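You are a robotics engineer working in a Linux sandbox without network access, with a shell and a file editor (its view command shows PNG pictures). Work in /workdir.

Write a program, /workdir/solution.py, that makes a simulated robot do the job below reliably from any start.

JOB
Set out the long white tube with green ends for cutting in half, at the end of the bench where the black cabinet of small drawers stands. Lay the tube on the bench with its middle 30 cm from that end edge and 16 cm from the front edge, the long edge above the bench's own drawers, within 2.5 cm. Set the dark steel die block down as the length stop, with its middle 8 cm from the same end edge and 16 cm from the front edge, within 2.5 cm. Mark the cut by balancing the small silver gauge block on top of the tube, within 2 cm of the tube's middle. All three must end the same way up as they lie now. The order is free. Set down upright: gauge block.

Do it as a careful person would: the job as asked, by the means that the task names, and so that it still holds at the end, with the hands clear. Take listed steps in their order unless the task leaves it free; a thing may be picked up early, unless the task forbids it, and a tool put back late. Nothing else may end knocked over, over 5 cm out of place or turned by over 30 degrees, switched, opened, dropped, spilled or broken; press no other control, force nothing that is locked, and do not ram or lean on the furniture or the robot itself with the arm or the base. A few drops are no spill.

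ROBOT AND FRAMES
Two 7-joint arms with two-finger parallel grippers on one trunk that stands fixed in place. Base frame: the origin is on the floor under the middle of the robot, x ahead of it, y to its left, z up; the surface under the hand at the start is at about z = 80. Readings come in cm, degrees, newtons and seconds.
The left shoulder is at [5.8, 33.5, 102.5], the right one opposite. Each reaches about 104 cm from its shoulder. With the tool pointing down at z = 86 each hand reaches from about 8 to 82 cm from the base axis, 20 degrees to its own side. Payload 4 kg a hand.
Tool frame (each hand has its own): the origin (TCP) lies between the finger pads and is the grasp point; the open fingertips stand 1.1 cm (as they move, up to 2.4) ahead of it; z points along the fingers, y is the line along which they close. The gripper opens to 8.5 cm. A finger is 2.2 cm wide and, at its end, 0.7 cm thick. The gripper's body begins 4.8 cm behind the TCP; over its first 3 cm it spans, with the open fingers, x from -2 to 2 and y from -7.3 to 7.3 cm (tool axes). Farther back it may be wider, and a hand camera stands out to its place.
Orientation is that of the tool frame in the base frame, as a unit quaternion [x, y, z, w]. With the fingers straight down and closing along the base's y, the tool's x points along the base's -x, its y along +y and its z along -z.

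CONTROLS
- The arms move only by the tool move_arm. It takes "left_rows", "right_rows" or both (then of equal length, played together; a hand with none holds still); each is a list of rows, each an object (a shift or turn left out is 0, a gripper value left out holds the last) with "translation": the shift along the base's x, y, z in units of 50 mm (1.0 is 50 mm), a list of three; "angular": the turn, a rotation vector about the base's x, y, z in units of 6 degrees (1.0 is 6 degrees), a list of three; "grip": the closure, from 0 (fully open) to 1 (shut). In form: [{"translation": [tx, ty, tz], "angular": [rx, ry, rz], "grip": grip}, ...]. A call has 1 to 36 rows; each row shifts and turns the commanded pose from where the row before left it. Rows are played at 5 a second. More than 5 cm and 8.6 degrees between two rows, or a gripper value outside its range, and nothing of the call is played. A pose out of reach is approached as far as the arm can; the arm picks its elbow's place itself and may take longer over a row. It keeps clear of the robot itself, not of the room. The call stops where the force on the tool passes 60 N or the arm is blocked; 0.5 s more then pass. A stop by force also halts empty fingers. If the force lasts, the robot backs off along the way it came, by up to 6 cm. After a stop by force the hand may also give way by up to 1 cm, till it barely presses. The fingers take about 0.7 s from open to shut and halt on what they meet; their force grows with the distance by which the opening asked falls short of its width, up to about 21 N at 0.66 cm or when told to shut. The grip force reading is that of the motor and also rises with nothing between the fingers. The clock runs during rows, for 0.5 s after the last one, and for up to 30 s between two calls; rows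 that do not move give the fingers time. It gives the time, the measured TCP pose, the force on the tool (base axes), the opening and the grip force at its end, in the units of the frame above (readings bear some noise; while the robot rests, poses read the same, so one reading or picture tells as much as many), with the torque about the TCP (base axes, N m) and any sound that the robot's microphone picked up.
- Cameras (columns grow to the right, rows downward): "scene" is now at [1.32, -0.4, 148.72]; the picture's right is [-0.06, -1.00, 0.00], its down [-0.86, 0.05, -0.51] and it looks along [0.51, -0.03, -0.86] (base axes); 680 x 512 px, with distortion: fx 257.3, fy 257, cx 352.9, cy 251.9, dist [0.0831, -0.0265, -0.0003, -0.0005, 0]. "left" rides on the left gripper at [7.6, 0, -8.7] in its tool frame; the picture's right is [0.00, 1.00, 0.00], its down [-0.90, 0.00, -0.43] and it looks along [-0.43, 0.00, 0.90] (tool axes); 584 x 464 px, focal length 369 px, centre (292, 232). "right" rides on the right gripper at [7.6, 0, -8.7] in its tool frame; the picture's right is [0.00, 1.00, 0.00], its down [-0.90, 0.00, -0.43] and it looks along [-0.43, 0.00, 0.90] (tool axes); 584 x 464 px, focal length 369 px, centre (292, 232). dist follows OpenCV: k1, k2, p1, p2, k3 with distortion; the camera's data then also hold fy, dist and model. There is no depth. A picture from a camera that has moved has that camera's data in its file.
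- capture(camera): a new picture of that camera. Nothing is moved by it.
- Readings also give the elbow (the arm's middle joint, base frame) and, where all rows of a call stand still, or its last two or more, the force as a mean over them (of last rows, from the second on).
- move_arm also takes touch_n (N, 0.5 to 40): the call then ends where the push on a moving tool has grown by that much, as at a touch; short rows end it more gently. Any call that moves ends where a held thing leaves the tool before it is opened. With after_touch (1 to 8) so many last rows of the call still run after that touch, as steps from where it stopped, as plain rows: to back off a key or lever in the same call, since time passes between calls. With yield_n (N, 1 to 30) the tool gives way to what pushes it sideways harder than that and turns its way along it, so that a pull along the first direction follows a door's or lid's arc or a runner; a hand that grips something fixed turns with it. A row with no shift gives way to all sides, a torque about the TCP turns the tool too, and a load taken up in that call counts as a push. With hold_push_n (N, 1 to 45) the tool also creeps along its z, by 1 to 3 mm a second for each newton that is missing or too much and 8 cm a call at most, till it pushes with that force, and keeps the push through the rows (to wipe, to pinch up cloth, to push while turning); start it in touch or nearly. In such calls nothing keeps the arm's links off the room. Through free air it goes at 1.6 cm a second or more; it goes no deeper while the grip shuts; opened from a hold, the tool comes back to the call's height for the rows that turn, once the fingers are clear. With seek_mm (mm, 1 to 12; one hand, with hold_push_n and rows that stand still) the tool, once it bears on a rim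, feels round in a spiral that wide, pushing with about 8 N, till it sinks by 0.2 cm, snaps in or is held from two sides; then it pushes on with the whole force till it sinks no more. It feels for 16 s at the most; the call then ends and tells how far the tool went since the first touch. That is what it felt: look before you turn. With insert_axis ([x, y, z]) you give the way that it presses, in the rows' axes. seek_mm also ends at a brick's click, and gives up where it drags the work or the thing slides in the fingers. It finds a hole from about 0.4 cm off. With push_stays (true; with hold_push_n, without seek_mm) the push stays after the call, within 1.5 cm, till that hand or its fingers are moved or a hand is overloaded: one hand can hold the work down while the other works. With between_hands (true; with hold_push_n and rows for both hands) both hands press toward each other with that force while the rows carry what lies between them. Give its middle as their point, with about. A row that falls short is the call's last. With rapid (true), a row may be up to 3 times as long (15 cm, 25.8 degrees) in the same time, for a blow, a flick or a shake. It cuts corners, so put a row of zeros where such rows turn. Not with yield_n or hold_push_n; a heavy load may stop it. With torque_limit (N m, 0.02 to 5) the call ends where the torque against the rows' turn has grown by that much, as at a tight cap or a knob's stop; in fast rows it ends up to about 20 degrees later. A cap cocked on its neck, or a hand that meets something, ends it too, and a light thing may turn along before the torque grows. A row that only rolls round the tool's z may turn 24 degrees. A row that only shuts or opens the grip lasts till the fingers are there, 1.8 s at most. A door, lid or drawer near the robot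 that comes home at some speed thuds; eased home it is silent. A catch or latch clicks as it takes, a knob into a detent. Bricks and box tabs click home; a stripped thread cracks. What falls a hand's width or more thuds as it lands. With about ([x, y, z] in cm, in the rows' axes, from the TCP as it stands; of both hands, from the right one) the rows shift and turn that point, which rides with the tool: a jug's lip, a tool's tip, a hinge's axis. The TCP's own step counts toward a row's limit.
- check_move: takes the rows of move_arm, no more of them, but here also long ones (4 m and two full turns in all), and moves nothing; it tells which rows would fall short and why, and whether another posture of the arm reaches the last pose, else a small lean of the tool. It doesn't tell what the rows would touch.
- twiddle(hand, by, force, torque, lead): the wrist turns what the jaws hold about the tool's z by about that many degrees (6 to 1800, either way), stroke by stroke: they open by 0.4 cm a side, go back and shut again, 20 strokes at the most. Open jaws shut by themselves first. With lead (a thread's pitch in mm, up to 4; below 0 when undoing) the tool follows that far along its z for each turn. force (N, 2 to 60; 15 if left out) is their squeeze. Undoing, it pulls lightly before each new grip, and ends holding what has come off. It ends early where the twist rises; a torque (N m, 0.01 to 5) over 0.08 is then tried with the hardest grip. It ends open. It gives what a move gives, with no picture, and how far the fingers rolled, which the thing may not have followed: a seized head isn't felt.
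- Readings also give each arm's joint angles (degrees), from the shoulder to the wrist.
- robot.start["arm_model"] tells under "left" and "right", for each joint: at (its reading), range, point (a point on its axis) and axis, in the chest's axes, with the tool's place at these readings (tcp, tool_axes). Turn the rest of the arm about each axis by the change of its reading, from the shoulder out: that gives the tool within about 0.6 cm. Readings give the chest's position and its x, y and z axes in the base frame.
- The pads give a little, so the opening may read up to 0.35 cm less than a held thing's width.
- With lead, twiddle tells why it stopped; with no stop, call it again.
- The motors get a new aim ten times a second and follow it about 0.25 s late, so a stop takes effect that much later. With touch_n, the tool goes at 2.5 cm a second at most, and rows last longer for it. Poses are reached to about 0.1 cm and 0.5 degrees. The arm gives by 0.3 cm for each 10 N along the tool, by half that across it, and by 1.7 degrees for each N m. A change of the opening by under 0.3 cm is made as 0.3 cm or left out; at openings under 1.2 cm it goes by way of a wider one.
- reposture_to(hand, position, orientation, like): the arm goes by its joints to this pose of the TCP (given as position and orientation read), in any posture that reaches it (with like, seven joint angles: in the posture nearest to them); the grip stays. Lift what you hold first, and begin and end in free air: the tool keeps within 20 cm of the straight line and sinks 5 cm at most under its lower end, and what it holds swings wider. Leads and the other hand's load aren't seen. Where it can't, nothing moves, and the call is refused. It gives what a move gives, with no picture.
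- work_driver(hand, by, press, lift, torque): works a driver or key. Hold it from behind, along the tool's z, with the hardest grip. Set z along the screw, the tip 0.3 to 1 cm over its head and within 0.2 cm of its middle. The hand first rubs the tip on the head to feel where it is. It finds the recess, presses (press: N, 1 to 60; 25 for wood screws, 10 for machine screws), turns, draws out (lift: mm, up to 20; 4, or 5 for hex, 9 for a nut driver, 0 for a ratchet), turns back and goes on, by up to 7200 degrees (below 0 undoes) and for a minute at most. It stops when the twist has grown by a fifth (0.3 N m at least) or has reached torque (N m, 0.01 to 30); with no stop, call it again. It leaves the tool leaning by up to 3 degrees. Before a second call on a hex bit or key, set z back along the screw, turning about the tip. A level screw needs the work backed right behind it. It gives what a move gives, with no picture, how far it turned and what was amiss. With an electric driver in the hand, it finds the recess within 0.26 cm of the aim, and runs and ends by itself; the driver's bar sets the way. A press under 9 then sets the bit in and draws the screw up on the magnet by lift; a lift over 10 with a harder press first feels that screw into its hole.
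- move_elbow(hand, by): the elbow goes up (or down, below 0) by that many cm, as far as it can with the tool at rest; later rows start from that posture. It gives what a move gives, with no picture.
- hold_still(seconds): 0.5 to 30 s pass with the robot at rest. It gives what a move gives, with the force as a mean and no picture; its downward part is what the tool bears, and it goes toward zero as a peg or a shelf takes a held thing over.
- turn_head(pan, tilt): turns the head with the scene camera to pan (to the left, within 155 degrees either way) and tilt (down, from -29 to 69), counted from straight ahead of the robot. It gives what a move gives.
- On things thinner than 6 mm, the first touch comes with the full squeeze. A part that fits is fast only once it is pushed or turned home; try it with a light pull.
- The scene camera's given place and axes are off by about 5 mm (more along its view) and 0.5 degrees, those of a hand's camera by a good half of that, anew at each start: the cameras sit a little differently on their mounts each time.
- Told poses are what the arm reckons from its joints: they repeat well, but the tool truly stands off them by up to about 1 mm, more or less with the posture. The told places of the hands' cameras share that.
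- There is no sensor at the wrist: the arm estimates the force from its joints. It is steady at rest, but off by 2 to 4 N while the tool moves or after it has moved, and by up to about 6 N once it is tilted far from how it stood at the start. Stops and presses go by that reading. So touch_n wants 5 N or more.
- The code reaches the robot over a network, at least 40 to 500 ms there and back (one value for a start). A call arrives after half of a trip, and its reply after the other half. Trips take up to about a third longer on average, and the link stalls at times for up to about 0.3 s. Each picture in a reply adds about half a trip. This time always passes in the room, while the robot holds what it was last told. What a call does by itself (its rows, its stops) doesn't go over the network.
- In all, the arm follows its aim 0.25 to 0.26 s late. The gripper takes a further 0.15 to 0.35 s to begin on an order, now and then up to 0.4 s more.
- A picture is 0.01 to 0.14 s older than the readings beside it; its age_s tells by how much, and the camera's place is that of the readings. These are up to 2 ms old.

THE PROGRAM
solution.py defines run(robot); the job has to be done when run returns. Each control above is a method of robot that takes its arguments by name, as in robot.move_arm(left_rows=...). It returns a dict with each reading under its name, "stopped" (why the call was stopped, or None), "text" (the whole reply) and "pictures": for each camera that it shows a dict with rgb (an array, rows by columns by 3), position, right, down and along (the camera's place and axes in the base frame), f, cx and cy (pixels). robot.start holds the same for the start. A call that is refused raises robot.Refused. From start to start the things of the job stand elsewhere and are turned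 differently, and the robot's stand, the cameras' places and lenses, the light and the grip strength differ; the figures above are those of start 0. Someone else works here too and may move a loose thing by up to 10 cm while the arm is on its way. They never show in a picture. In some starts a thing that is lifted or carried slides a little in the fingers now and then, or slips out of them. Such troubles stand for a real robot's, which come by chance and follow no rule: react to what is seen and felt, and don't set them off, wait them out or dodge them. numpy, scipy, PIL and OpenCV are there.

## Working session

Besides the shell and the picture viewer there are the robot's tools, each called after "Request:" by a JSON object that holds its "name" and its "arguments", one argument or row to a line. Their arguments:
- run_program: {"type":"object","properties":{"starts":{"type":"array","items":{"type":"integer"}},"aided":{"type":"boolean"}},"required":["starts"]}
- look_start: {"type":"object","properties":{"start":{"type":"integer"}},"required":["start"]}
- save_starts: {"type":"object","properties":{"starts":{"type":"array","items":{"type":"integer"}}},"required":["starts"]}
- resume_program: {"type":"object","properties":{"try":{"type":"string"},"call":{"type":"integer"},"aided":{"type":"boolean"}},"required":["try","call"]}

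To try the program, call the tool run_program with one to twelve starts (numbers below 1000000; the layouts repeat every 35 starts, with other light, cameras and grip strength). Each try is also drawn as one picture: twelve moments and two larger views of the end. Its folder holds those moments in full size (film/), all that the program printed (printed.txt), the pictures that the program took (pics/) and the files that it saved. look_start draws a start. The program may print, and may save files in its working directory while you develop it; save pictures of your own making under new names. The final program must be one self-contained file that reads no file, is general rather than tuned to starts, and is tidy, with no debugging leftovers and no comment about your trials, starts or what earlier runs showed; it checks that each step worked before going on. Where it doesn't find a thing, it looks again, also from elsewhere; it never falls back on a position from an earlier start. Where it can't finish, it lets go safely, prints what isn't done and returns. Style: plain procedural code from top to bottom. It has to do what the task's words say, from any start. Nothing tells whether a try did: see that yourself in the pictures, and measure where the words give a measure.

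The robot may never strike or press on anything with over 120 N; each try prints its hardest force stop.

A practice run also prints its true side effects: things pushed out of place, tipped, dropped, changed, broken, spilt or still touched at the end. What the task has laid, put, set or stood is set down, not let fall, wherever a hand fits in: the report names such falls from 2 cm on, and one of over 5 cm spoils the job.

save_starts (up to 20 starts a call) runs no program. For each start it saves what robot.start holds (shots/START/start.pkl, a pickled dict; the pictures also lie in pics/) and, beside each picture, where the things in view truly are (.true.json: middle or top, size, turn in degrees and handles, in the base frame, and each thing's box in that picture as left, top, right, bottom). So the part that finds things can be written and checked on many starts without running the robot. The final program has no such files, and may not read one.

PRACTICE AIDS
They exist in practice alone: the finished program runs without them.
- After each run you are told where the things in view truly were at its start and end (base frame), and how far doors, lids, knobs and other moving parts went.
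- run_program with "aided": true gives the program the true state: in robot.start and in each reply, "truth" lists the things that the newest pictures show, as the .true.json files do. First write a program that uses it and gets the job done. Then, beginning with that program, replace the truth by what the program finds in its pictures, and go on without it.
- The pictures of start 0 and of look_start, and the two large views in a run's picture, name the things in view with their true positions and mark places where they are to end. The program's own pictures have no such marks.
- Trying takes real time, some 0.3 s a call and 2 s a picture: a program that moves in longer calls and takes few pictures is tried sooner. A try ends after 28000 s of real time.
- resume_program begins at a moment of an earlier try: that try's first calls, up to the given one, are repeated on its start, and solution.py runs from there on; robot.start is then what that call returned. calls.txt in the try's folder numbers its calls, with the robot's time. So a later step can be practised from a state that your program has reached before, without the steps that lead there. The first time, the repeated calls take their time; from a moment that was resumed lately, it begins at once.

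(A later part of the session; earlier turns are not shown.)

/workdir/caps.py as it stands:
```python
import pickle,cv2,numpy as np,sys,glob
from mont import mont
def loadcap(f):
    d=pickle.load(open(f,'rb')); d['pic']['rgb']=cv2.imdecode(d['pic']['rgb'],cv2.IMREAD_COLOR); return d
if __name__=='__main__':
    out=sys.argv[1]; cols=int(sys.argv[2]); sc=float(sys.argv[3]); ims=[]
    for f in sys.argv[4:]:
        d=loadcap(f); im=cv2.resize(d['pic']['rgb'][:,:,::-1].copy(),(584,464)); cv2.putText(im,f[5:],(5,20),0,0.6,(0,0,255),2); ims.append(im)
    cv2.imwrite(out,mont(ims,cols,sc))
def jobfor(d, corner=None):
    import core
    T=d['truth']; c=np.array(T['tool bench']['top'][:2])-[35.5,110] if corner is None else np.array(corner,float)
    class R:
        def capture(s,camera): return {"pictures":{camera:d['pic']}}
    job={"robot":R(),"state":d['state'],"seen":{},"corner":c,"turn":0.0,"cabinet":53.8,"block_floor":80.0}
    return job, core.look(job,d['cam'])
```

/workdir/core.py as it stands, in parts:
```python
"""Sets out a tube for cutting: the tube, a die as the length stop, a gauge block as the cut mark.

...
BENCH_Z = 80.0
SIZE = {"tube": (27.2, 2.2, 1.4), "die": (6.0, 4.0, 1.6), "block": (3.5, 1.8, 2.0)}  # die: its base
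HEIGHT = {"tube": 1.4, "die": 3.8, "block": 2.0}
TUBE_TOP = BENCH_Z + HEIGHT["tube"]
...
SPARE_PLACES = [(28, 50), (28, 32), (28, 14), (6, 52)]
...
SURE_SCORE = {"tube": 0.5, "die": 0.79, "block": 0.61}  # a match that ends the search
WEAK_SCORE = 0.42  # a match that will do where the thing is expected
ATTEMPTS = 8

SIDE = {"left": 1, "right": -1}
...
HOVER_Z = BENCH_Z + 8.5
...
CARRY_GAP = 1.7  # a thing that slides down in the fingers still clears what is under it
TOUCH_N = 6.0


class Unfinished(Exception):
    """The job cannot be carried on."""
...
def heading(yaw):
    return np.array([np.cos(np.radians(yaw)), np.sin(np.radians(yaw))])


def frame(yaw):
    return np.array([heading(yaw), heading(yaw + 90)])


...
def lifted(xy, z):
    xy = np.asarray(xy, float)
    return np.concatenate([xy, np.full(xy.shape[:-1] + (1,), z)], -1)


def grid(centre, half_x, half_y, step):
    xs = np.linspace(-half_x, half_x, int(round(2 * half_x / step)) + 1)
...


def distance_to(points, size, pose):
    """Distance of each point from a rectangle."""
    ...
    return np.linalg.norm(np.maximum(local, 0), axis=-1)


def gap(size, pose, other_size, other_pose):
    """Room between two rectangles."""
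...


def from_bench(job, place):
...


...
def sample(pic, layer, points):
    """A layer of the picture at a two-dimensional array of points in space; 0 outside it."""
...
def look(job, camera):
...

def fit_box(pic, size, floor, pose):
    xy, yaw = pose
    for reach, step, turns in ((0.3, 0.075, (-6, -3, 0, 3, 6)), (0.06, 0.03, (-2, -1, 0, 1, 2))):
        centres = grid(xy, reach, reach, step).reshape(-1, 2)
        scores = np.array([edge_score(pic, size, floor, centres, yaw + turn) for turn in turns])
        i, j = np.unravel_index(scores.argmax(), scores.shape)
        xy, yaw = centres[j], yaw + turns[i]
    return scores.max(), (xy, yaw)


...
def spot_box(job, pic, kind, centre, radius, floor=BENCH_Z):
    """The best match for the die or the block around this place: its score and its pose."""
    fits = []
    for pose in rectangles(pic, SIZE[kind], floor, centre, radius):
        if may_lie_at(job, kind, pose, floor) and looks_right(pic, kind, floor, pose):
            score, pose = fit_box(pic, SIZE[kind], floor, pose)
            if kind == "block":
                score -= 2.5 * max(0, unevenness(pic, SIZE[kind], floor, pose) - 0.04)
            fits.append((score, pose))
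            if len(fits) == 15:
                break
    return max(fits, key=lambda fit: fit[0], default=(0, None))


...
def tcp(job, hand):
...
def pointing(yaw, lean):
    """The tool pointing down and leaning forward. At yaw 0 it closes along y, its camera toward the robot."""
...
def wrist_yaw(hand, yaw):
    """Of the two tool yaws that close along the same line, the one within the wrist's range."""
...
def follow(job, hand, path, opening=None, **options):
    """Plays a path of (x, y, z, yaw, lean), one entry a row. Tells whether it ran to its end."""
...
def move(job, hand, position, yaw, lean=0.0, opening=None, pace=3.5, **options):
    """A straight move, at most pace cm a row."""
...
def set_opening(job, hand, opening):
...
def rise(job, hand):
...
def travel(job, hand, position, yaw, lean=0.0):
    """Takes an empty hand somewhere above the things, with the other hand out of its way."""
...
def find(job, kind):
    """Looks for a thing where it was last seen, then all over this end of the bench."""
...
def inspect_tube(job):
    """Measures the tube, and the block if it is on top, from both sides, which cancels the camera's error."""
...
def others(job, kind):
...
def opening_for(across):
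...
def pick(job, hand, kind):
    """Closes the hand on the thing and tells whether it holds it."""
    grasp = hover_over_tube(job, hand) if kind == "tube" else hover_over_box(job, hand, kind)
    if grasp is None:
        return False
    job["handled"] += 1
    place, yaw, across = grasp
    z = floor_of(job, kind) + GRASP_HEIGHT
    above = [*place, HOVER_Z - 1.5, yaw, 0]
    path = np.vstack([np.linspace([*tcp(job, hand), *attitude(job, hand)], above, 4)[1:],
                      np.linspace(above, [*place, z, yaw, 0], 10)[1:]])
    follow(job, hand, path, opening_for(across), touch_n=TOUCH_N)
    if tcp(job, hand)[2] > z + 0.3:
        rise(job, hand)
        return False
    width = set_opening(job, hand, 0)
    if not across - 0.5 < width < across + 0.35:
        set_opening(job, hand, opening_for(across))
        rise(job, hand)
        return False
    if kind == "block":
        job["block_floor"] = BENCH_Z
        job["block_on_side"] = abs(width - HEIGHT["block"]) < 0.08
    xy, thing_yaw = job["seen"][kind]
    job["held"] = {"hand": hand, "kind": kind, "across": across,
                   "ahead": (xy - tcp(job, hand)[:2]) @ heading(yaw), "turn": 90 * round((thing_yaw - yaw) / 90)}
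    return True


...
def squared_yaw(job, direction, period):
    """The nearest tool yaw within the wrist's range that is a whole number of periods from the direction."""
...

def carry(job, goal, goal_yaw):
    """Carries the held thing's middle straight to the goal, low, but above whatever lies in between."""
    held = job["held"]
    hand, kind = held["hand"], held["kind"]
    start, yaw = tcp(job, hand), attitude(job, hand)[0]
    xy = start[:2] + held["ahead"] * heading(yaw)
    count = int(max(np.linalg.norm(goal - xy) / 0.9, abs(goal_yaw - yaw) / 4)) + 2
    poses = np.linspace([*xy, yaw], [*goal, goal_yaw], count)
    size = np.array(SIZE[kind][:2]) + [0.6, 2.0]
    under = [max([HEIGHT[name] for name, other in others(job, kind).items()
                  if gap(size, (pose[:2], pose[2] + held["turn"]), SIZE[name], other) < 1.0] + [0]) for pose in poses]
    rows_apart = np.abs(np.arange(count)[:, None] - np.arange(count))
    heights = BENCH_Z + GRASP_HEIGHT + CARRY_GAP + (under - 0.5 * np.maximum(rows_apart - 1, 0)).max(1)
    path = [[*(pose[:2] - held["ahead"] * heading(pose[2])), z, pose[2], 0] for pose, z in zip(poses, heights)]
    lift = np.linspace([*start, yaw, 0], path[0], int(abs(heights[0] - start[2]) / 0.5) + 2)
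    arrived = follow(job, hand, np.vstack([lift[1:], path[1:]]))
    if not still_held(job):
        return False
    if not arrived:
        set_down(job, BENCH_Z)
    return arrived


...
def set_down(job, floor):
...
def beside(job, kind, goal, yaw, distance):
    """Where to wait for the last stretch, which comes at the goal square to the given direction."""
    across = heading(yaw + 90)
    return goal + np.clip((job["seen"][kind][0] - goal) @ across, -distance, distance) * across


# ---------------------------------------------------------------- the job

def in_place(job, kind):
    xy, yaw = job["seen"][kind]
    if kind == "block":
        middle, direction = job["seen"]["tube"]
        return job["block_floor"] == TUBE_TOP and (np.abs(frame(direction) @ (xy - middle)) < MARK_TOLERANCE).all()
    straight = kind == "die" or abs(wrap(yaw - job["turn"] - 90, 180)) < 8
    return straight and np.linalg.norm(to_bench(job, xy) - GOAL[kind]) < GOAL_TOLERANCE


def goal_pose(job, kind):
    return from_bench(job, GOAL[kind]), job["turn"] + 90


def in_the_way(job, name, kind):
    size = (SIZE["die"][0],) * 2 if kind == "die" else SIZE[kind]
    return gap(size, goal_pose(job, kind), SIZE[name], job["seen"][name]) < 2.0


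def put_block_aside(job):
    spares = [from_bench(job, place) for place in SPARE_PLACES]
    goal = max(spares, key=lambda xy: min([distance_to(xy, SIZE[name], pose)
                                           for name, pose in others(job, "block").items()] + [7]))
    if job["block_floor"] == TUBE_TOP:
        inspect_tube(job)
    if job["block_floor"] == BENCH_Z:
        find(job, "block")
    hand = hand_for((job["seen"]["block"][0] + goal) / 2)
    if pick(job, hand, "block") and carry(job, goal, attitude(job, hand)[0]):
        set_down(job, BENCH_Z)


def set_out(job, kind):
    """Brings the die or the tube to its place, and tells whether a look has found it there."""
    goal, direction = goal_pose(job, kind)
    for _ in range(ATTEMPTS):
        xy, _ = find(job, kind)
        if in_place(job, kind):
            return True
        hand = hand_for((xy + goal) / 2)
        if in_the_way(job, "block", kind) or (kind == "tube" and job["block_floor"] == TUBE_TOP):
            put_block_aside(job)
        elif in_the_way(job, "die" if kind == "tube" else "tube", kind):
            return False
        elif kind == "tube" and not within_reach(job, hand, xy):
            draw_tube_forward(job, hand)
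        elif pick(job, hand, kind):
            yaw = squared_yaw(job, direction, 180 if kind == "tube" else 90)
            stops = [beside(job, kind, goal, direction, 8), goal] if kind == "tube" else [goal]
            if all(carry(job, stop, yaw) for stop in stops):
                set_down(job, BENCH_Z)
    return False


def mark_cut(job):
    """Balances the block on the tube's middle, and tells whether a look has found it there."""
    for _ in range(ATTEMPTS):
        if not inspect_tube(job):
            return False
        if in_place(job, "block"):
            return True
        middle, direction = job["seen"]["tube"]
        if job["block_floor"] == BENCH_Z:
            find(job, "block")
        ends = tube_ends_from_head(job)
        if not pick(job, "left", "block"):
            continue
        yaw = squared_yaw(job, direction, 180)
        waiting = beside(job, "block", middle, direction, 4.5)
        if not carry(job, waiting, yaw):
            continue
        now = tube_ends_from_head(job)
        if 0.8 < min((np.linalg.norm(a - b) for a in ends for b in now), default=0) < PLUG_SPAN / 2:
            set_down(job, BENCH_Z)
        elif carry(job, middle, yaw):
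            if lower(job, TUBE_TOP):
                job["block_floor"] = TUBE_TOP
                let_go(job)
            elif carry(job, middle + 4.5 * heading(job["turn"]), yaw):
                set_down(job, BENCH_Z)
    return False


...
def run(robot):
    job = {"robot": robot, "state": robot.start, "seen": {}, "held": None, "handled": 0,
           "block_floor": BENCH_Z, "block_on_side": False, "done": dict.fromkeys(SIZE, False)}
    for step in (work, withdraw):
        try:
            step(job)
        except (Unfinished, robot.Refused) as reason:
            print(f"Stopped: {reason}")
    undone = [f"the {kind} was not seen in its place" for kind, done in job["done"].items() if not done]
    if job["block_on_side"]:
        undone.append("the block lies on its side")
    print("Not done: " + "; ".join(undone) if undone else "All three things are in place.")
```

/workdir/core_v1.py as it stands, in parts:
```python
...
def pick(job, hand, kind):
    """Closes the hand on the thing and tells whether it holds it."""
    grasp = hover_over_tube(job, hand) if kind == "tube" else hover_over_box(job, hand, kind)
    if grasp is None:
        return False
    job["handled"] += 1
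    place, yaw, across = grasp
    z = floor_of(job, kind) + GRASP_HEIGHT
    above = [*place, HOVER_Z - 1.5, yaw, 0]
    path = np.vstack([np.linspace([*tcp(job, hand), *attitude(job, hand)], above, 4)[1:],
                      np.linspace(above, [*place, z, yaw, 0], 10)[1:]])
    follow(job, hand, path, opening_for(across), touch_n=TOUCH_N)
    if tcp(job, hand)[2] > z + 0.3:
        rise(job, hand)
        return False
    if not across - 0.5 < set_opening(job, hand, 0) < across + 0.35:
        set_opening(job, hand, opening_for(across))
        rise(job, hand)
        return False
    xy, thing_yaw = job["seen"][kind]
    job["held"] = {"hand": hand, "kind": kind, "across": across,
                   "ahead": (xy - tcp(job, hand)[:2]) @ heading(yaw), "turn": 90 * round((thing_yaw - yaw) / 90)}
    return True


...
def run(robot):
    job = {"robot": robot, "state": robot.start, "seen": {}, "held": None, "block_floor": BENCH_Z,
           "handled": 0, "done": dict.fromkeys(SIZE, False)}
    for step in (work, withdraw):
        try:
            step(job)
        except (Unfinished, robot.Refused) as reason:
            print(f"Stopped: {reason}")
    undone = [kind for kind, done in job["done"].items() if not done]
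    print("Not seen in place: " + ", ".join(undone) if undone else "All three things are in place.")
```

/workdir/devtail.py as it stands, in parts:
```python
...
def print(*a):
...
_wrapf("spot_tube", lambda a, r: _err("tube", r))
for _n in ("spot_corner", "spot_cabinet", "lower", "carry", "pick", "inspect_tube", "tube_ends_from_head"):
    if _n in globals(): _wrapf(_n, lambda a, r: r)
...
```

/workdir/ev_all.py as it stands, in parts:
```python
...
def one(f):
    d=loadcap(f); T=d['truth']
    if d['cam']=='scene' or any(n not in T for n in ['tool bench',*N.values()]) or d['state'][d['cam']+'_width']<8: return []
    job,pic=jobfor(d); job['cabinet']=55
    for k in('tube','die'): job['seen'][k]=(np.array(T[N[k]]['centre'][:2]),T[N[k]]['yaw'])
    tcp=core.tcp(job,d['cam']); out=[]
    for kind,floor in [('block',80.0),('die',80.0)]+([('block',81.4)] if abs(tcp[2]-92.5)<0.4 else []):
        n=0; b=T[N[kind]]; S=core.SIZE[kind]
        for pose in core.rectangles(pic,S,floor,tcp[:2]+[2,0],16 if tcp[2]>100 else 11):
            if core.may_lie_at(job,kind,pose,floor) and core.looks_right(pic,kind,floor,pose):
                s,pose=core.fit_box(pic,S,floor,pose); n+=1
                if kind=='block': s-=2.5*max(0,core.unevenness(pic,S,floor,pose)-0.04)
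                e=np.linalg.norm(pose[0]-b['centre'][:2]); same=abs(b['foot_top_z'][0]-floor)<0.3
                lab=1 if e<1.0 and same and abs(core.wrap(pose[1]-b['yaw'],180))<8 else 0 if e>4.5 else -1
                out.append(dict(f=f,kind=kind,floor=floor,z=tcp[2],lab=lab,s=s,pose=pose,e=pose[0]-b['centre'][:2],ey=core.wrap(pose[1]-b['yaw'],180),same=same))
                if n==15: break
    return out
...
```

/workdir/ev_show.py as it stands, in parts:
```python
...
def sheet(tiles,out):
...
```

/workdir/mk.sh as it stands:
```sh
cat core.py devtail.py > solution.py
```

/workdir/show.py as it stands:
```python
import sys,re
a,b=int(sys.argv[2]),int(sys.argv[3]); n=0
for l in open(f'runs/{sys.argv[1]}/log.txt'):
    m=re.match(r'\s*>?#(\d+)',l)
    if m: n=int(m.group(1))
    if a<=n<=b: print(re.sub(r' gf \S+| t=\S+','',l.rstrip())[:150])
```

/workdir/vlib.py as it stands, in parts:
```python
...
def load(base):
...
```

```bash
cd /workdir && python - <<'E'
from ev_show import *
import core
T=[]
for n in (74,79,83,85,96,98):
    f=f'runs/015_start2113/cap_{n:03d}.pkl'; d=loadcap(f); b=d['truth']['gauge block']; p=d['pic']
    g=core.grid((0,0),2.2,2.2,0.022)[...,::-1]*[1,-1]
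    pts=core.lifted(g@core.frame(b['yaw'])+b['centre'][:2],b['foot_top_z'][1])
    p['c']=p['rgb'].astype(np.float32)
    t=np.ascontiguousarray(core.sample(p,'c',pts).clip(0,255).astype(np.uint8)[:200,:200])
    cv2.putText(t,f"{n} z{d['state'][d['cam']+'_position'][2]:.0f}",(2,12),0,0.45,(255,0,255),1); T.append(t)
print(b)
sheet(T,'view/label.png')
E
```

```text
{'name': 'gauge block', 'centre': [36.1, 0.6, 82.3], 'size': [3.5, 1.8, 2.0], 'yaw': -90.0, 'tilt': 90, 'foot_top_z': [81.4, 83.2]}
```

View /workdir/view/label.png

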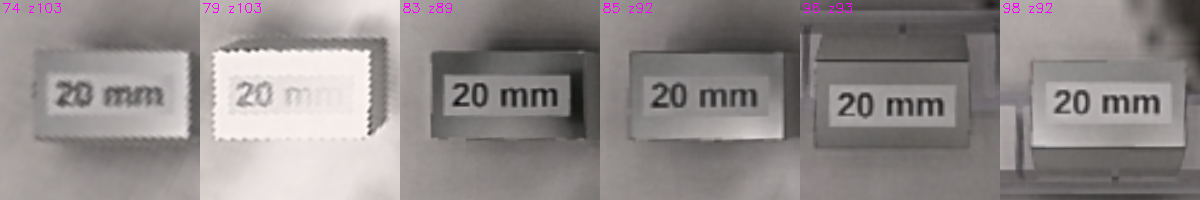

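```bash
cd /workdir && cp core.py core_v2.py && python - <<'E'
s=open('core.py').read()
def rep(a,b):
    global s
    assert s.count(a)==1,a
    s=s.replace(a,b)
rep('''HEIGHT = {"tube": 1.4''','''FALLEN_SIZE = (3.5, 2.0, 1.8)  # of the block on its side
HEIGHT = {"tube": 1.4''')
rep('''def fit_box(pic, size, floor, pose):''','''def label_pattern(step):
    """The print on one side of the block, laid out like a grid: along the line, then upward."""
    pattern = np.zeros((round(2.6 / step), round(0.72 / step)), np.float32)
    for word, left, width, height in (("20", 0.12, 0.84, 0.52), ("mm", 1.2, 1.28, 0.4)):
        ink = cv2.putText(np.zeros((80, 160), np.uint8), word, (8, 64), cv2.FONT_HERSHEY_SIMPLEX, 2, 255, 8)
        x, y, w, h = cv2.boundingRect(ink)
        ink = cv2.resize(ink[y:y + h, x:x + w], (round(width / step), round(height / step)))[::-1].T
        i, j = round(left / step), round(0.1 / step)
        pattern[i:i + ink.shape[0], j:j + ink.shape[1]] = ink
    return cv2.GaussianBlur(pattern, (0, 0), 0.05 / step)


def read_label(pic, floor, pose):
    """Which way the top of the print points, if the block lies with its label up; else None."""
    step = 0.04
    pattern, matches = label_pattern(step), []
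    for yaw in (pose[1], pose[1] + 180):
        face = grid((0, 0), 1.52, 0.6, step) @ frame(yaw) + pose[0]
        grey = sample(pic, "grey", lifted(face, floor + FALLEN_SIZE[2]))
        ink = cv2.GaussianBlur(grey, (0, 0), 0.4 / step) - cv2.GaussianBlur(grey, (0, 0), 0.04 / step)
        matches.append((cv2.matchTemplate(ink, pattern, cv2.TM_CCOEFF_NORMED).max(), yaw + 90))
    match, top = max(matches)
    return matches


def fit_box(pic, size, floor, pose):''')
open('core.py','w').write(s)
E
python - <<'E'
import core,pickle,numpy as np,cv2
from caps import loadcap,jobfor
print(cv2.__version__)
for n in (74,79,83,85,96,98):
    d=loadcap(f'runs/015_start2113/cap_{n:03d}.pkl'); b=d['truth']['gauge block']; job,pic=jobfor(d,(0,0))
    fl=b['foot_top_z'][0]; best=(0,)
    for dx in(-.3,0,.3):
      for dy in (-.3,0,.3):
        best=max(best,core.fit_box(pic,core.FALLEN_SIZE,fl,(np.array(b['centre'][:2])+[dx,dy],b['yaw'])),key=lambda f:f[0])
    print(n,round(best[0],2),round(core.fit_box(pic,core.SIZE['block'],fl,best[1])[0],2),[round(float(m),2) for m,_ in core.read_label(pic,fl,best[1])])
F=[r for r in pickle.load(open('all.pkl','rb')) if r['kind']=='block' and r['floor']==80]
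from collections import defaultdict
G=defaultdict(list)
for r in F: G[r['f']].append(r)
out=[]
for f in list(G)[::2]:
    job,pic=jobfor(loadcap(f))
    for r in G[f]: out.append((round(float(max(core.read_label(pic,80,r['pose']))[0]),2),r['lab'],round(r['s'],2)))
print(len(out),sorted([o for o in out if o[1]==1])[::-1][:5],sorted([o for o in out if o[1]==0])[::-1][:8])
E
```

```text
4.12.0
74 0.81 0.8 [0.92, 0.5]
79 0.82 0.8 [0.69, 0.36]
83 0.77 0.77 [0.94, 0.41]
85 0.82 0.82 [0.93, 0.51]
96 0.74 0.71 [0.9, 0.45]
98 0.8 0.79 [0.92, 0.45]
4286 [(0.66, 1, np.float64(0.04)), (0.62, 1, np.float64(-0.17)), (0.6, 1, np.float64(-0.36)), (0.59, 1, np.float64(-0.11)), (0.58, 1, np.float64(0.19))] [(0.66, 0, np.float64(0.08)), (0.66, 0, np.float64(0.04)), (0.65, 0, np.float64(-0.02)), (0.64, 0, np.float64(0.06)), (0.64, 0, np.float64(-0.01)), (0.64, 0, np.float64(-0.07)), (0.63, 0, np.float64(0.01)), (0.62, 0, np.float64(0.13))]
```

```bash
cd /workdir && python - <<'E'
s=open('core.py').read()
def rep(a,b):
    global s
    assert s.count(a)==1,a
    s=s.replace(a,b)
rep('''FALLEN_SIZE = (3.5, 2.0, 1.8)  # of the block on its side
''','')
rep('''WEAK_SCORE = 0.42  # a match that will do where the thing is expected
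''','''WEAK_SCORE = 0.42  # a match that will do where the thing is expected
LABEL_SCORE = 0.75  # a match for the print on the block's side
''')
rep('''TOUCH_N = 6.0
''','''TOUCH_N = 6.0
ROLL_LEANS = (-60, 30)  # a quarter turn of the hand that keeps its wrist and its camera off the bench
ROLL_OFFSET = (0.25, 0.0, -2.35)  # of the TCP from the block's middle, in tool axes: the fingertips clear the bench
''')
rep('''lifted(face, floor + FALLEN_SIZE[2]))''','''lifted(face, floor + SIZE["block"][1]))''')
rep('''    match, top = max(matches)
    return matches
''','''    match, top = max(matches)
    return top if match > LABEL_SCORE else None
''')
rep('''            if kind == "block":
                score -=''','''            if kind == "block" and read_label(pic, floor, pose) is None:
                score -=''')
rep('''    width = set_opening(job, hand, 0)
    if not across - 0.5 < width < across + 0.35:
''','''    if not across - 0.5 < set_opening(job, hand, 0) < across + 0.35:
''')
rep('''        job["block_on_side"] = abs(width - HEIGHT["block"]) < 0.08
''','')
rep('''    size = np.array(SIZE[kind][:2]) + [0.6, 2.0]
    under = [max([HEIGHT[name] for name, other in others(job, kind).items()
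                  if gap(size, (pose[:2], pose[2] + held["turn"]), SIZE[name], other) < 1.0] + [0]) for pose in poses]
''','''    under = [height_under(job, (pose[:2], pose[2] + held["turn"])) for pose in poses]
''')
rep('''def carry(job, goal, goal_yaw):''','''def height_under(job, pose):
    """The tallest thing that the held one, or the fingers around it, would come near at this pose."""
    kind = job["held"]["kind"]
    heights = [0.0]
    for name, other in others(job, kind).items():
        fingers = (0.6, 2.0) if HEIGHT[name] > CARRY_GAP else (0.0, 0.0)
        if gap(np.add(SIZE[kind][:2], fingers), pose, SIZE[name], other) < 1.0:
            heights.append(HEIGHT[name])
    return max(heights)


def carry(job, goal, goal_yaw):''')
rep('''    return goal + np.clip((job["seen"][kind][0] - goal) @ across, -distance, distance) * across
''','''    return goal + np.clip((job["seen"][kind][0] - goal) @ across, -distance, distance) * across


def lay_block_aside(job):
    """Sets the held block down at a free place, square to the front edge. Tells whether it got there."""
    spares = [from_bench(job, place) for place in SPARE_PLACES]
    goal = max(spares, key=lambda xy: min([distance_to(xy, SIZE[name], pose)
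                                           for name, pose in others(job, "block").items()] + [7]))
    arrived = carry(job, goal, squared_yaw(job, job["turn"] - job["held"]["turn"], 180))
    if arrived:
        set_down(job, BENCH_Z)
    return arrived


def roll_block(job, top):
    """Takes the block by its ends and gives it the quarter turn that brings up the side facing that way."""
    hand, (length, width, _) = "left", SIZE["block"]
    xy, yaw = job["seen"]["block"]
    yaw = wrist_yaw(hand, yaw + 90)
    leans = np.linspace(*ROLL_LEANS, 19)[::1 if heading(top) @ heading(yaw) > 0 else -1]
    places = [lifted(xy, BENCH_Z + width / 2) + pointing(yaw, lean).apply(ROLL_OFFSET) for lean in leans]
    if not move(job, hand, lifted(places[0][:2], HOVER_Z), yaw, leans[0], opening_for(length)):
        return False
    move(job, hand, places[0], yaw, leans[0], pace=0.4, touch_n=TOUCH_N)
    if tcp(job, hand)[2] > places[0][2] + 0.3 or abs(set_opening(job, hand, 0) - length) > 0.3:
        set_opening(job, hand, opening_for(length))
        rise(job, hand)
        return False
    job["held"] = {"hand": hand, "kind": "block", "across": length}
    path = [[*place[:2], place[2] + 1.0, yaw, lean] for place, lean in zip(places, leans)]
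    rolled = follow(job, hand, path[:1] + path) and job["state"][hand + "_width"] > length - 0.5
    set_down(job, BENCH_Z)
    return rolled


def right_block(job):
    """Rolls the fallen block on till its label is on top, and from there the way that the print points."""
    for _ in range(ATTEMPTS):
        xy, yaw = find(job, "block")
        tops = []
        for turn in (0, 90):
            travel(job, "left", lifted(xy, HOVER_Z + 2), wrist_yaw("left", yaw + turn))
            pic = look(job, "left")
            score, pose = spot_box(job, pic, "block", xy, 2)
            if score > WEAK_SCORE:
                job["seen"]["block"] = pose
                tops.append(read_label(pic, BENCH_Z, pose))
        read = [top for top in tops if top is not None]
        if read and roll_block(job, read[0]):
            return
        if tops and not read:
            roll_block(job, wrist_yaw("left", yaw + 90))
    raise Unfinished("the block could not be stood upright again")
''')
a=s.index('def put_block_aside(job):'); b=s.index('def set_out(job, kind):')
s=s[:a]+'''def put_block_aside(job):
    if job["block_floor"] == TUBE_TOP:
        inspect_tube(job)
    if job["block_floor"] == BENCH_Z:
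        find(job, "block")
    if pick(job, "left", "block"):
        lay_block_aside(job)


def pick_block_upright(job):
    """Takes the block across its width, which tells whether it stands upright. If not, it is stood up first."""
    if not pick(job, "left", "block"):
        return False
    width = job["state"]["left_width"]
    fallen = abs(width - HEIGHT["block"]) < 0.1
    if width < HEIGHT["block"] and not fallen:
        return True
    if lay_block_aside(job) and fallen:
        right_block(job)
    return False


'''+s[b:]
rep('''        if not pick(job, "left", "block"):
            continue
''','''        if not pick_block_upright(job):
            continue
''')
rep('''"block_floor": BENCH_Z, "block_on_side": False, "done"''','''"block_floor": BENCH_Z, "done"''')
rep('''    undone = [f"the {kind} was not seen in its place" for kind, done in job["done"].items() if not done]
    if job["block_on_side"]:
        undone.append("the block lies on its side")
    print("Not done: " + "; ".join(undone) if undone else "All three things are in place.")''','''    undone = [kind for kind, done in job["done"].items() if not done]
    print("Not seen in place: " + ", ".join(undone) if undone else "All three things are in place.")''')
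open('core.py','w').write(s)
d=open('devtail.py').read()
d=d.replace('"inspect_tube", "tube_ends_from_head")','"inspect_tube", "roll_block")')
open('devtail.py','w').write(d)
E
sh mk.sh; python -c "import solution"
```

```text
(no output)
```

Request:
{"name": "resume_program", "arguments": {
  "try": "015_start2113",
  "call": 68,
  "aided": true
}}

```text
start 2113: the program ran to its end; ended at 318 s after 95 calls; force stops 0; side effects: none; picture: runs/016_start2113/film.png
truly, at the start (base frame, cm): shipping tube middle [61.2, -3.5, 80.7], turned 90.0 degrees; tool bench top [55.5, 80.0, 80.0], turned 90.0 degrees; crimp die middle [45.8, -21.3, 81.9], turned 146.0 degrees; gauge block middle [48.9, 17.8, 81.0], turned -143.0 degrees; top right small parts cabinet drawer middle [81.5, -14.5, 104.8], slid to 0.0 (shut 0.0, open 12.5); second right small parts cabinet drawer middle [81.5, -14.5, 97.5], slid to 0.0 (shut 0.0, open 12.5); top second small parts cabinet drawer middle [81.5, 4.9, 104.8], slid to 0.0 (shut 0.0, open 12.5); second second small parts cabinet drawer middle [81.5, 4.9, 97.5], slid to 0.0 (shut 0.0, open 12.5); top third small parts cabinet drawer middle [81.5, -4.8, 104.8], slid to 0.0 (shut 0.0, open 12.5); third right small parts cabinet drawer middle [81.5, -14.5, 90.2], slid to 0.0 (shut 0.0, open 12.5); second third small parts cabinet drawer middle [81.5, -4.8, 97.5], slid to 0.0 (shut 0.0, open 12.5); third second small parts cabinet drawer middle [81.5, 4.9, 90.2], slid to 0.0 (shut 0.0, open 12.5); third left small parts cabinet drawer middle [81.5, 14.6, 90.2], slid to 0.0 (shut 0.0, open 12.5); oil can middle [75.0, 30.1, 89.3], turned -90.0 degrees; rag middle [55.1, 39.5, 80.2], its own corners [[65.8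, 36.8, 80.1], [65.7, 36.9, 80.3], [46.2, 33.7, 80.3], [46.1, 33.5, 80.1]], 59% lying open; third third small parts cabinet drawer middle [81.5, -4.8, 90.2], slid to 0.0 (shut 0.0, open 12.5)
truly, at the end (base frame, cm): shipping tube middle [36.2, 0.4, 80.7], turned 90.0 degrees; crimp die middle [36.1, -21.5, 81.9], turned -180.0 degrees; gauge block middle [36.1, 0.5, 82.4], turned -89.0 degrees; tweezers middle [34.6, 50.0, 80.5], turned -90.0 degrees; demagnetiser run button middle [57.2, 50.8, 86.8], slid to -0.0 (shut 0.0, open 0.4); rag middle [55.1, 39.5, 80.2], its own corners [[65.8, 36.8, 80.1], [65.7, 36.9, 80.3], [46.2, 33.7, 80.3], [46.1, 33.5, 80.1]], 59% lying open; press punch middle [39.0, 69.7, 80.9], turned -90.0 degrees; demagnetiser power switch middle [56.7, 71.8, 86.2], turned to 0.0 degrees (shut 0.0, open 90.0)
truly, parts that move: top right small parts cabinet drawer slides from 0 (shut) to 125 (open) mm: 0 at the start, 0 to 0 on the way, 0 at the end; second right small parts cabinet drawer slides from 0 (shut) to 125 (open) mm: 0 at the start, 0 to 0 on the way, 0 at the end; top second small parts cabinet drawer slides from 0 (shut) to 125 (open) mm: 0 at the start, 0 to 0 on the way, 0 at the end; second second small parts cabinet drawer slides from 0 (shut) to 125 (open) mm: 0 at the start, 0 to 0 on the way, 0 at the end; top third small parts cabinet drawer slides from 0 (shut) to 125 (open) mm: 0 at the start, 0 to 0 on the way, 0 at the end; third right small parts cabinet drawer slides from 0 (shut) to 125 (open) mm: 0 at the start, 0 to 0 on the way, 0 at the end; second third small parts cabinet drawer slides from 0 (shut) to 125 (open) mm: 0 at the start, 0 to 0 on the way, 0 at the end; third second small parts cabinet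 drawer slides from 0 (shut) to 125 (open) mm: 0 at the start, 0 to 0 on the way, 0 at the end
All three things are in place.
```

```bash
cd /workdir && python show.py 016_start2113 26 56 | grep -v "spot_tube" | cut -c1-135
```

```text
#26 right n=14  [35.94, -41.86, 107.88] w 8.48 F [-0.4, 0.8, 0.8]
#27 left n=7  [45.1, 20.53, 102.96] w 8.52 F [-0.7, 1.9, 0.5]
  >#28 spot_box block [42.04 11.38] 27.0 err [-0.26 -0.12] 0.0 score 0.84
#29 left n=7  [35.95, 42.03, 108.02] w 8.52 F [0.3, 1.5, -0.1]
#30 right n=7  [34.45, -21.31, 102.98] w 8.48 F [-1.5, 0.8, 0.5]
  >#31 spot_box die [ 36.42 -21.41] 0.0 err [0.32 0.09] 0.0 score 0.95
#32 right n=7  [34.54, 0.56, 102.88] w 8.48 F [-0.3, 0.8, -0.2]
#34 right n=13  [35.93, -42.06, 107.97] w 8.48 F [-0.6, -0.7, -0.8]
#35 left n=22  [36.62, 0.66, 92.58] w 8.52 F [0.9, 1.3, 1.1]
  >#36 spot_box block [35.46  6.82] 95.0 err [-6.84 -4.68] 68.0 score 0.35
#37 left n=26  [35.83, 0.61, 92.62] w 8.52 F [1.2, 1.6, 1.1]
  >#38 spot_box block [35.3  -9.93] 87.0 err [ -7.   -21.43] 60.0 score 0.19
  >#38 inspect_tube True
#39 left n=5  [40.08, 11.4, 103.06] w 8.52 F [-0.3, 0.9, 0.7]
  >#40 spot_box block [42.24 11.3 ] 25.0 err [-0.06 -0.2 ] -2.0 score 0.75
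#42 left n=5  [42.13, 11.25, 88.42] w 8.52 F [0.1, 1.6, 1.7]
  >#43 spot_box block [42.2  11.29] 27.0 err [-0.1  -0.21] 0.0 score 0.76
#44 left n=12 {'touch_n': 6.0} [42.23, 11.34, 82.7] w 4.24 F [1.0, 1.5, 1.8]
#45 left n=1  [42.26, 11.33, 82.71] w 2.0 F [0.9, 1.6, 2.2]
   TRUE gauge block [42.3, 11.3, 80.9] -153.0 tilt 90 [80.0, 81.8]
  >#45 pick True
#46 left n=17  [48.08, 20.61, 84.43] w 2.0 F [0.2, 0.6, -0.3]
   TRUE gauge block [48.1, 20.6, 81.6] -180.0 tilt 90 [80.7, 82.5]
  >#46 carry True
#47 left n=12 {'touch_n': 6.0} [48.13, 20.56, 83.77] w 2.0 F [0.6, 0.9, 2.3] stopped in row 5 (left hand): TOUCH as much
   TRUE gauge block [48.2, 20.6, 80.9] -180.0 tilt 90 [80.0, 81.8]
#48 left n=9 {'touch_n': 6.0} [48.12, 20.53, 83.76] w 2.0 F [0.4, 1.0, 1.7] stopped in row 3 (left hand): TOUCH as much
  >#48 lower True
#49 left n=1  [48.13, 20.53, 83.77] w 4.24 F [0.6, 0.8, 1.6]
   TRUE gauge block [48.2, 20.5, 80.9] -180.0 tilt 90 [80.0, 81.8]
#50 left n=4  [48.12, 20.6, 88.49] w 4.24 F [0.7, 0.2, -0.1]
#51 left n=5  [46.04, 20.56, 103.01] w 8.52 F [0.3, 0.5, 0.1]
  >#52 spot_box block [48.03 20.33] 1.0 err [-0.17 -0.17] 1.0 score 0.76
#53 left n=4  [47.97, 20.33, 90.45] w 8.52 F [-0.9, 1.5, 1.2]
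  >#54 spot_box block [47.89 20.43] 2.0 err [-0.31 -0.07] 2.0 score 0.74
#55 left n=13  [48.0, 20.28, 90.43] w 8.52 F [0.6, 0.8, 0.8]
  >#56 spot_box block [48.16 20.47] -1.0 err [-0.04 -0.03] -1.0 score 0.49
```

```bash
cd /workdir && python show.py 016_start2113 57 68 | grep -v "spot_tube" | cut -c1-135; python - <<'E'
from ev_show import *
import core
from caps import jobfor
for n in (54,56):
    d=loadcap(f'runs/016_start2113/cap_{n:03d}.pkl'); b=d['truth']['gauge block']; job,pic=jobfor(d,(0,0))
    core.LABEL_SCORE=0.75
    pose=(np.array(b['centre'][:2]),b['yaw'])
    print(n,core.read_label(pic,80,pose),core.fit_box(pic,core.SIZE['block'],80,pose))
E
python caps.py view/two.png 2 0.8 runs/016_start2113/cap_054.pkl runs/016_start2113/cap_056.pkl
```

```text
#57 left n=5  [48.2, 19.15, 88.58] w 5.92 F [-0.1, 1.2, 0.1]
#58 left n=15 {'touch_n': 6.0} [48.14, 19.12, 82.8] w 5.92 F [-0.8, 2.8, 1.0]
#59 left n=1  [48.14, 19.14, 82.83] w 3.52 F [-0.4, 2.5, 1.0]
   TRUE gauge block [48.2, 20.6, 80.9] 180.0 tilt 90 [80.0, 81.8]
#60 left n=20  [48.17, 22.44, 83.29] w 3.52 F [1.8, 0.1, 1.0]
   TRUE gauge block [48.2, 20.5, 81.9] 179.0 tilt 1 [80.9, 82.9]
#61 left n=6 {'touch_n': 6.0} [48.19, 22.35, 82.43] w 3.52 F [2.5, 1.7, 3.1] stopped in row 6 (left hand): TOUCH as much
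   TRUE gauge block [48.2, 20.5, 81.0] 179.0 tilt 1 [80.0, 82.0]
  >#61 lower True
#62 left n=1  [48.19, 22.35, 82.43] w 5.92 F [2.4, 1.3, 2.6]
#63 left n=5  [48.16, 22.37, 88.48] w 5.92 F [1.9, 0.6, 0.7]
  >#63 roll_block True
#64 left n=16  [36.01, 0.44, 92.47] w 8.52 F [1.0, 1.4, 1.3]
  >#65 spot_box block [35.36  2.63] 84.0 err [-12.84 -17.87] 85.0 score 0.31
#66 left n=26  [35.98, 0.68, 92.46] w 8.52 F [-0.7, 2.3, 1.8]
  >#67 spot_box block [36.93 -4.43] 90.0 err [-11.27 -24.93] -89.0 score 0.28
  >#67 inspect_tube True
#68 left n=8  [46.21, 20.51, 103.04] w 8.52 F [-0.4, 1.4, 0.9]
54 -90.0 (np.float64(0.710256553117597), (array([47.975, 20.23 ]), -174.0))
56 None (np.float64(0.8029702708092548), (array([48.155, 20.485]), -181.0))
```

View /workdir/view/two.png

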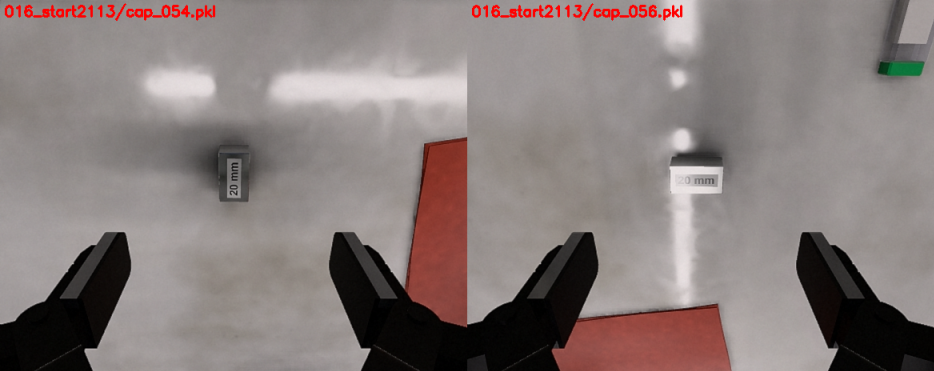

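```bash
cd /workdir && cat > ev_label.py <<'E'
import core,pickle,numpy as np,cv2
from core import *
from caps import loadcap,jobfor
from collections import defaultdict
step=0.04; pat=label_pattern(step)
def patches(pic,floor,pose):
    return [sample(pic,"grey",lifted(grid((0,0),1.52,0.6,step)@frame(y)+pose[0],floor+1.8)) for y in (pose[1],pose[1]+180)]
G_=lambda a,s:cv2.GaussianBlur(a,(0,0),s/step)
def bh(g,k): return cv2.morphologyEx(G_(g,0.03),cv2.MORPH_BLACKHAT,np.ones((k,k),np.uint8))
M={'now':lambda g:G_(g,0.4)-G_(g,0.04),'bh7':lambda g:bh(g,7),'bh9':lambda g:bh(g,9),'bh7s':lambda g:G_(np.sqrt(bh(g,7)),0.03),'bh7b':lambda g:G_(bh(g,7),0.04),'bh5b':lambda g:G_(bh(g,5),0.04),'bh5s':lambda g:G_(np.sqrt(bh(g,5)),0.04)}
P=[];N=[]
for run,ns in (('015_start2113',(74,79,83,85,96,98)),('016_start2113',(28,40,43,52,54,56))):
    for n in ns:
        d=loadcap(f'runs/{run}/cap_{n:03d}.pkl'); b=d['truth']['gauge block']; job,pic=jobfor(d,(0,0)); fl=b['foot_top_z'][0]
        best=max((fit_box(pic,SIZE['block'],fl,(np.array(b['centre'][:2])+[dx,dy],b['yaw'])) for dx in(-.3,0,.3) for dy in (-.3,0,.3)),key=lambda f:f[0])
        P.append(patches(pic,fl,best[1]))
G=defaultdict(list)
for r in pickle.load(open('all.pkl','rb')):
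    if r['kind']=='block': G[r['f']].append(r)
for f in list(G)[::3]:
    job,pic=jobfor(loadcap(f))
    for r in G[f]: N.append(patches(pic,r['floor'],r['pose']))
for k,fn in M.items():
    m=lambda ps:sorted(float(cv2.matchTemplate(fn(g),pat,cv2.TM_CCOEFF_NORMED).max()) for g in ps)
    p=np.array([m(x) for x in P]); n=np.sort([m(x)[1] for x in N])[::-1]
    print(k,'right',np.sort(p[:,1])[:5].round(2),'wrong max',p[:,0].max().round(2),'none',len(n),n[:5].round(2))
E
python ev_label.py
```

```text
now right [0.39 0.56 0.64 0.7  0.77] wrong max 0.56 none 3518 [0.71 0.68 0.65 0.65 0.64]
bh7 right [0.32 0.61 0.66 0.69 0.74] wrong max 0.46 none 3518 [0.5  0.49 0.48 0.47 0.46]
bh9 right [0.4  0.6  0.66 0.73 0.76] wrong max 0.43 none 3518 [0.55 0.54 0.53 0.52 0.52]
bh7s right [0.32 0.66 0.71 0.75 0.82] wrong max 0.52 none 3518 [0.55 0.53 0.51 0.51 0.51]
bh7b right [0.19 0.59 0.7  0.72 0.76] wrong max 0.5 none 3518 [0.53 0.52 0.52 0.51 0.51]
bh5b right [0.11 0.62 0.7  0.73 0.78] wrong max 0.51 none 3518 [0.49 0.48 0.48 0.47 0.47]
bh5s right [0.16 0.7  0.72 0.76 0.83] wrong max 0.53 none 3518 [0.5  0.49 0.48 0.48 0.48]
```

```bash
cd /workdir && cat >> ev_label.py <<'E'
rows=[np.hstack([np.clip(x[0].T[::-1],0,255),np.clip(M['bh5s'](x[0]).T[::-1]*40,0,255)]) for x in P]
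for x in P: print([round(float(cv2.matchTemplate(M['bh5s'](g),pat,cv2.TM_CCOEFF_NORMED).max()),2) for g in x],end=' ')
im=np.vstack([np.hstack(rows[i:i+3]) for i in range(0,12,3)])
cv2.imwrite('view/label.png',cv2.resize(im.astype(np.uint8),None,fx=2.5,fy=2.5))
E
python ev_label.py | tail -1
```

```text
[0.88, 0.45] [0.7, 0.33] [0.89, 0.53] [0.93, 0.48] [0.88, 0.45] [0.09, 0.16] [0.9, 0.44] [0.76, 0.4] [0.95, 0.51] [0.83, 0.43] [0.72, 0.46] [0.84, 0.5] 
```

View /workdir/view/label.png

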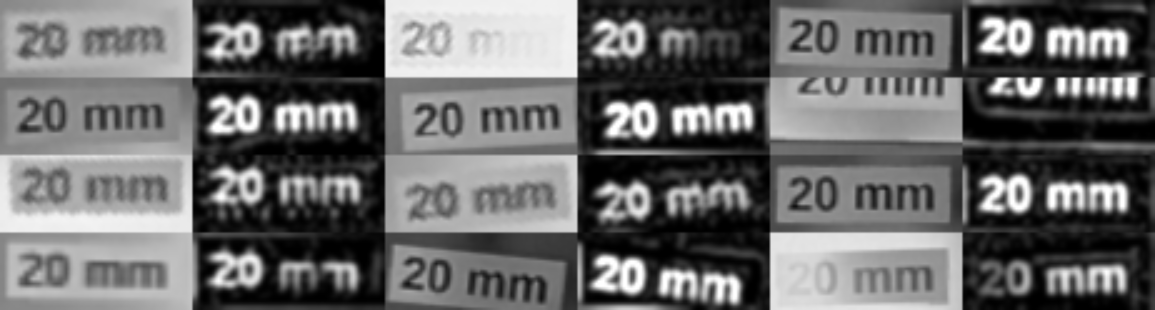

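```bash
cd /workdir && python - <<'E'
s=open('core.py').read()
def rep(a,b):
    global s
    assert s.count(a)==1,a
    s=s.replace(a,b)
rep('LABEL_SCORE = 0.75','LABEL_SCORE = 0.62')
rep('''        ink = cv2.GaussianBlur(grey, (0, 0), 0.4 / step) - cv2.GaussianBlur(grey, (0, 0), 0.04 / step)
''','''        strokes = cv2.morphologyEx(cv2.GaussianBlur(grey, (0, 0), 0.75), cv2.MORPH_BLACKHAT, np.ones((5, 5), np.uint8))
        ink = cv2.GaussianBlur(np.sqrt(strokes), (0, 0), 1.0)
''')
open('core.py','w').write(s)
E
cat > stress2.py <<'E'

# ---- throwaway: lays the block on its side first
_S = {"first": True}
_mark = mark_cut
def mark_cut(job):
    if _S["first"]:
        _S["first"] = False
        for _ in range(4):
            find(job, "block")
            if pick(job, "left", "block") and lay_block_aside(job): break
        for _ in range(3):
            xy, yaw = find(job, "block")
            travel(job, "left", lifted(xy, HOVER_Z + 2), wrist_yaw("left", yaw + 90))
            if roll_block(job, -90): break
        print("# STRESS block laid on its side")
    return _mark(job)
E
cat core.py devtail.py stress2.py > solution.py; python -c "import solution"
```

```text
(no output)
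```

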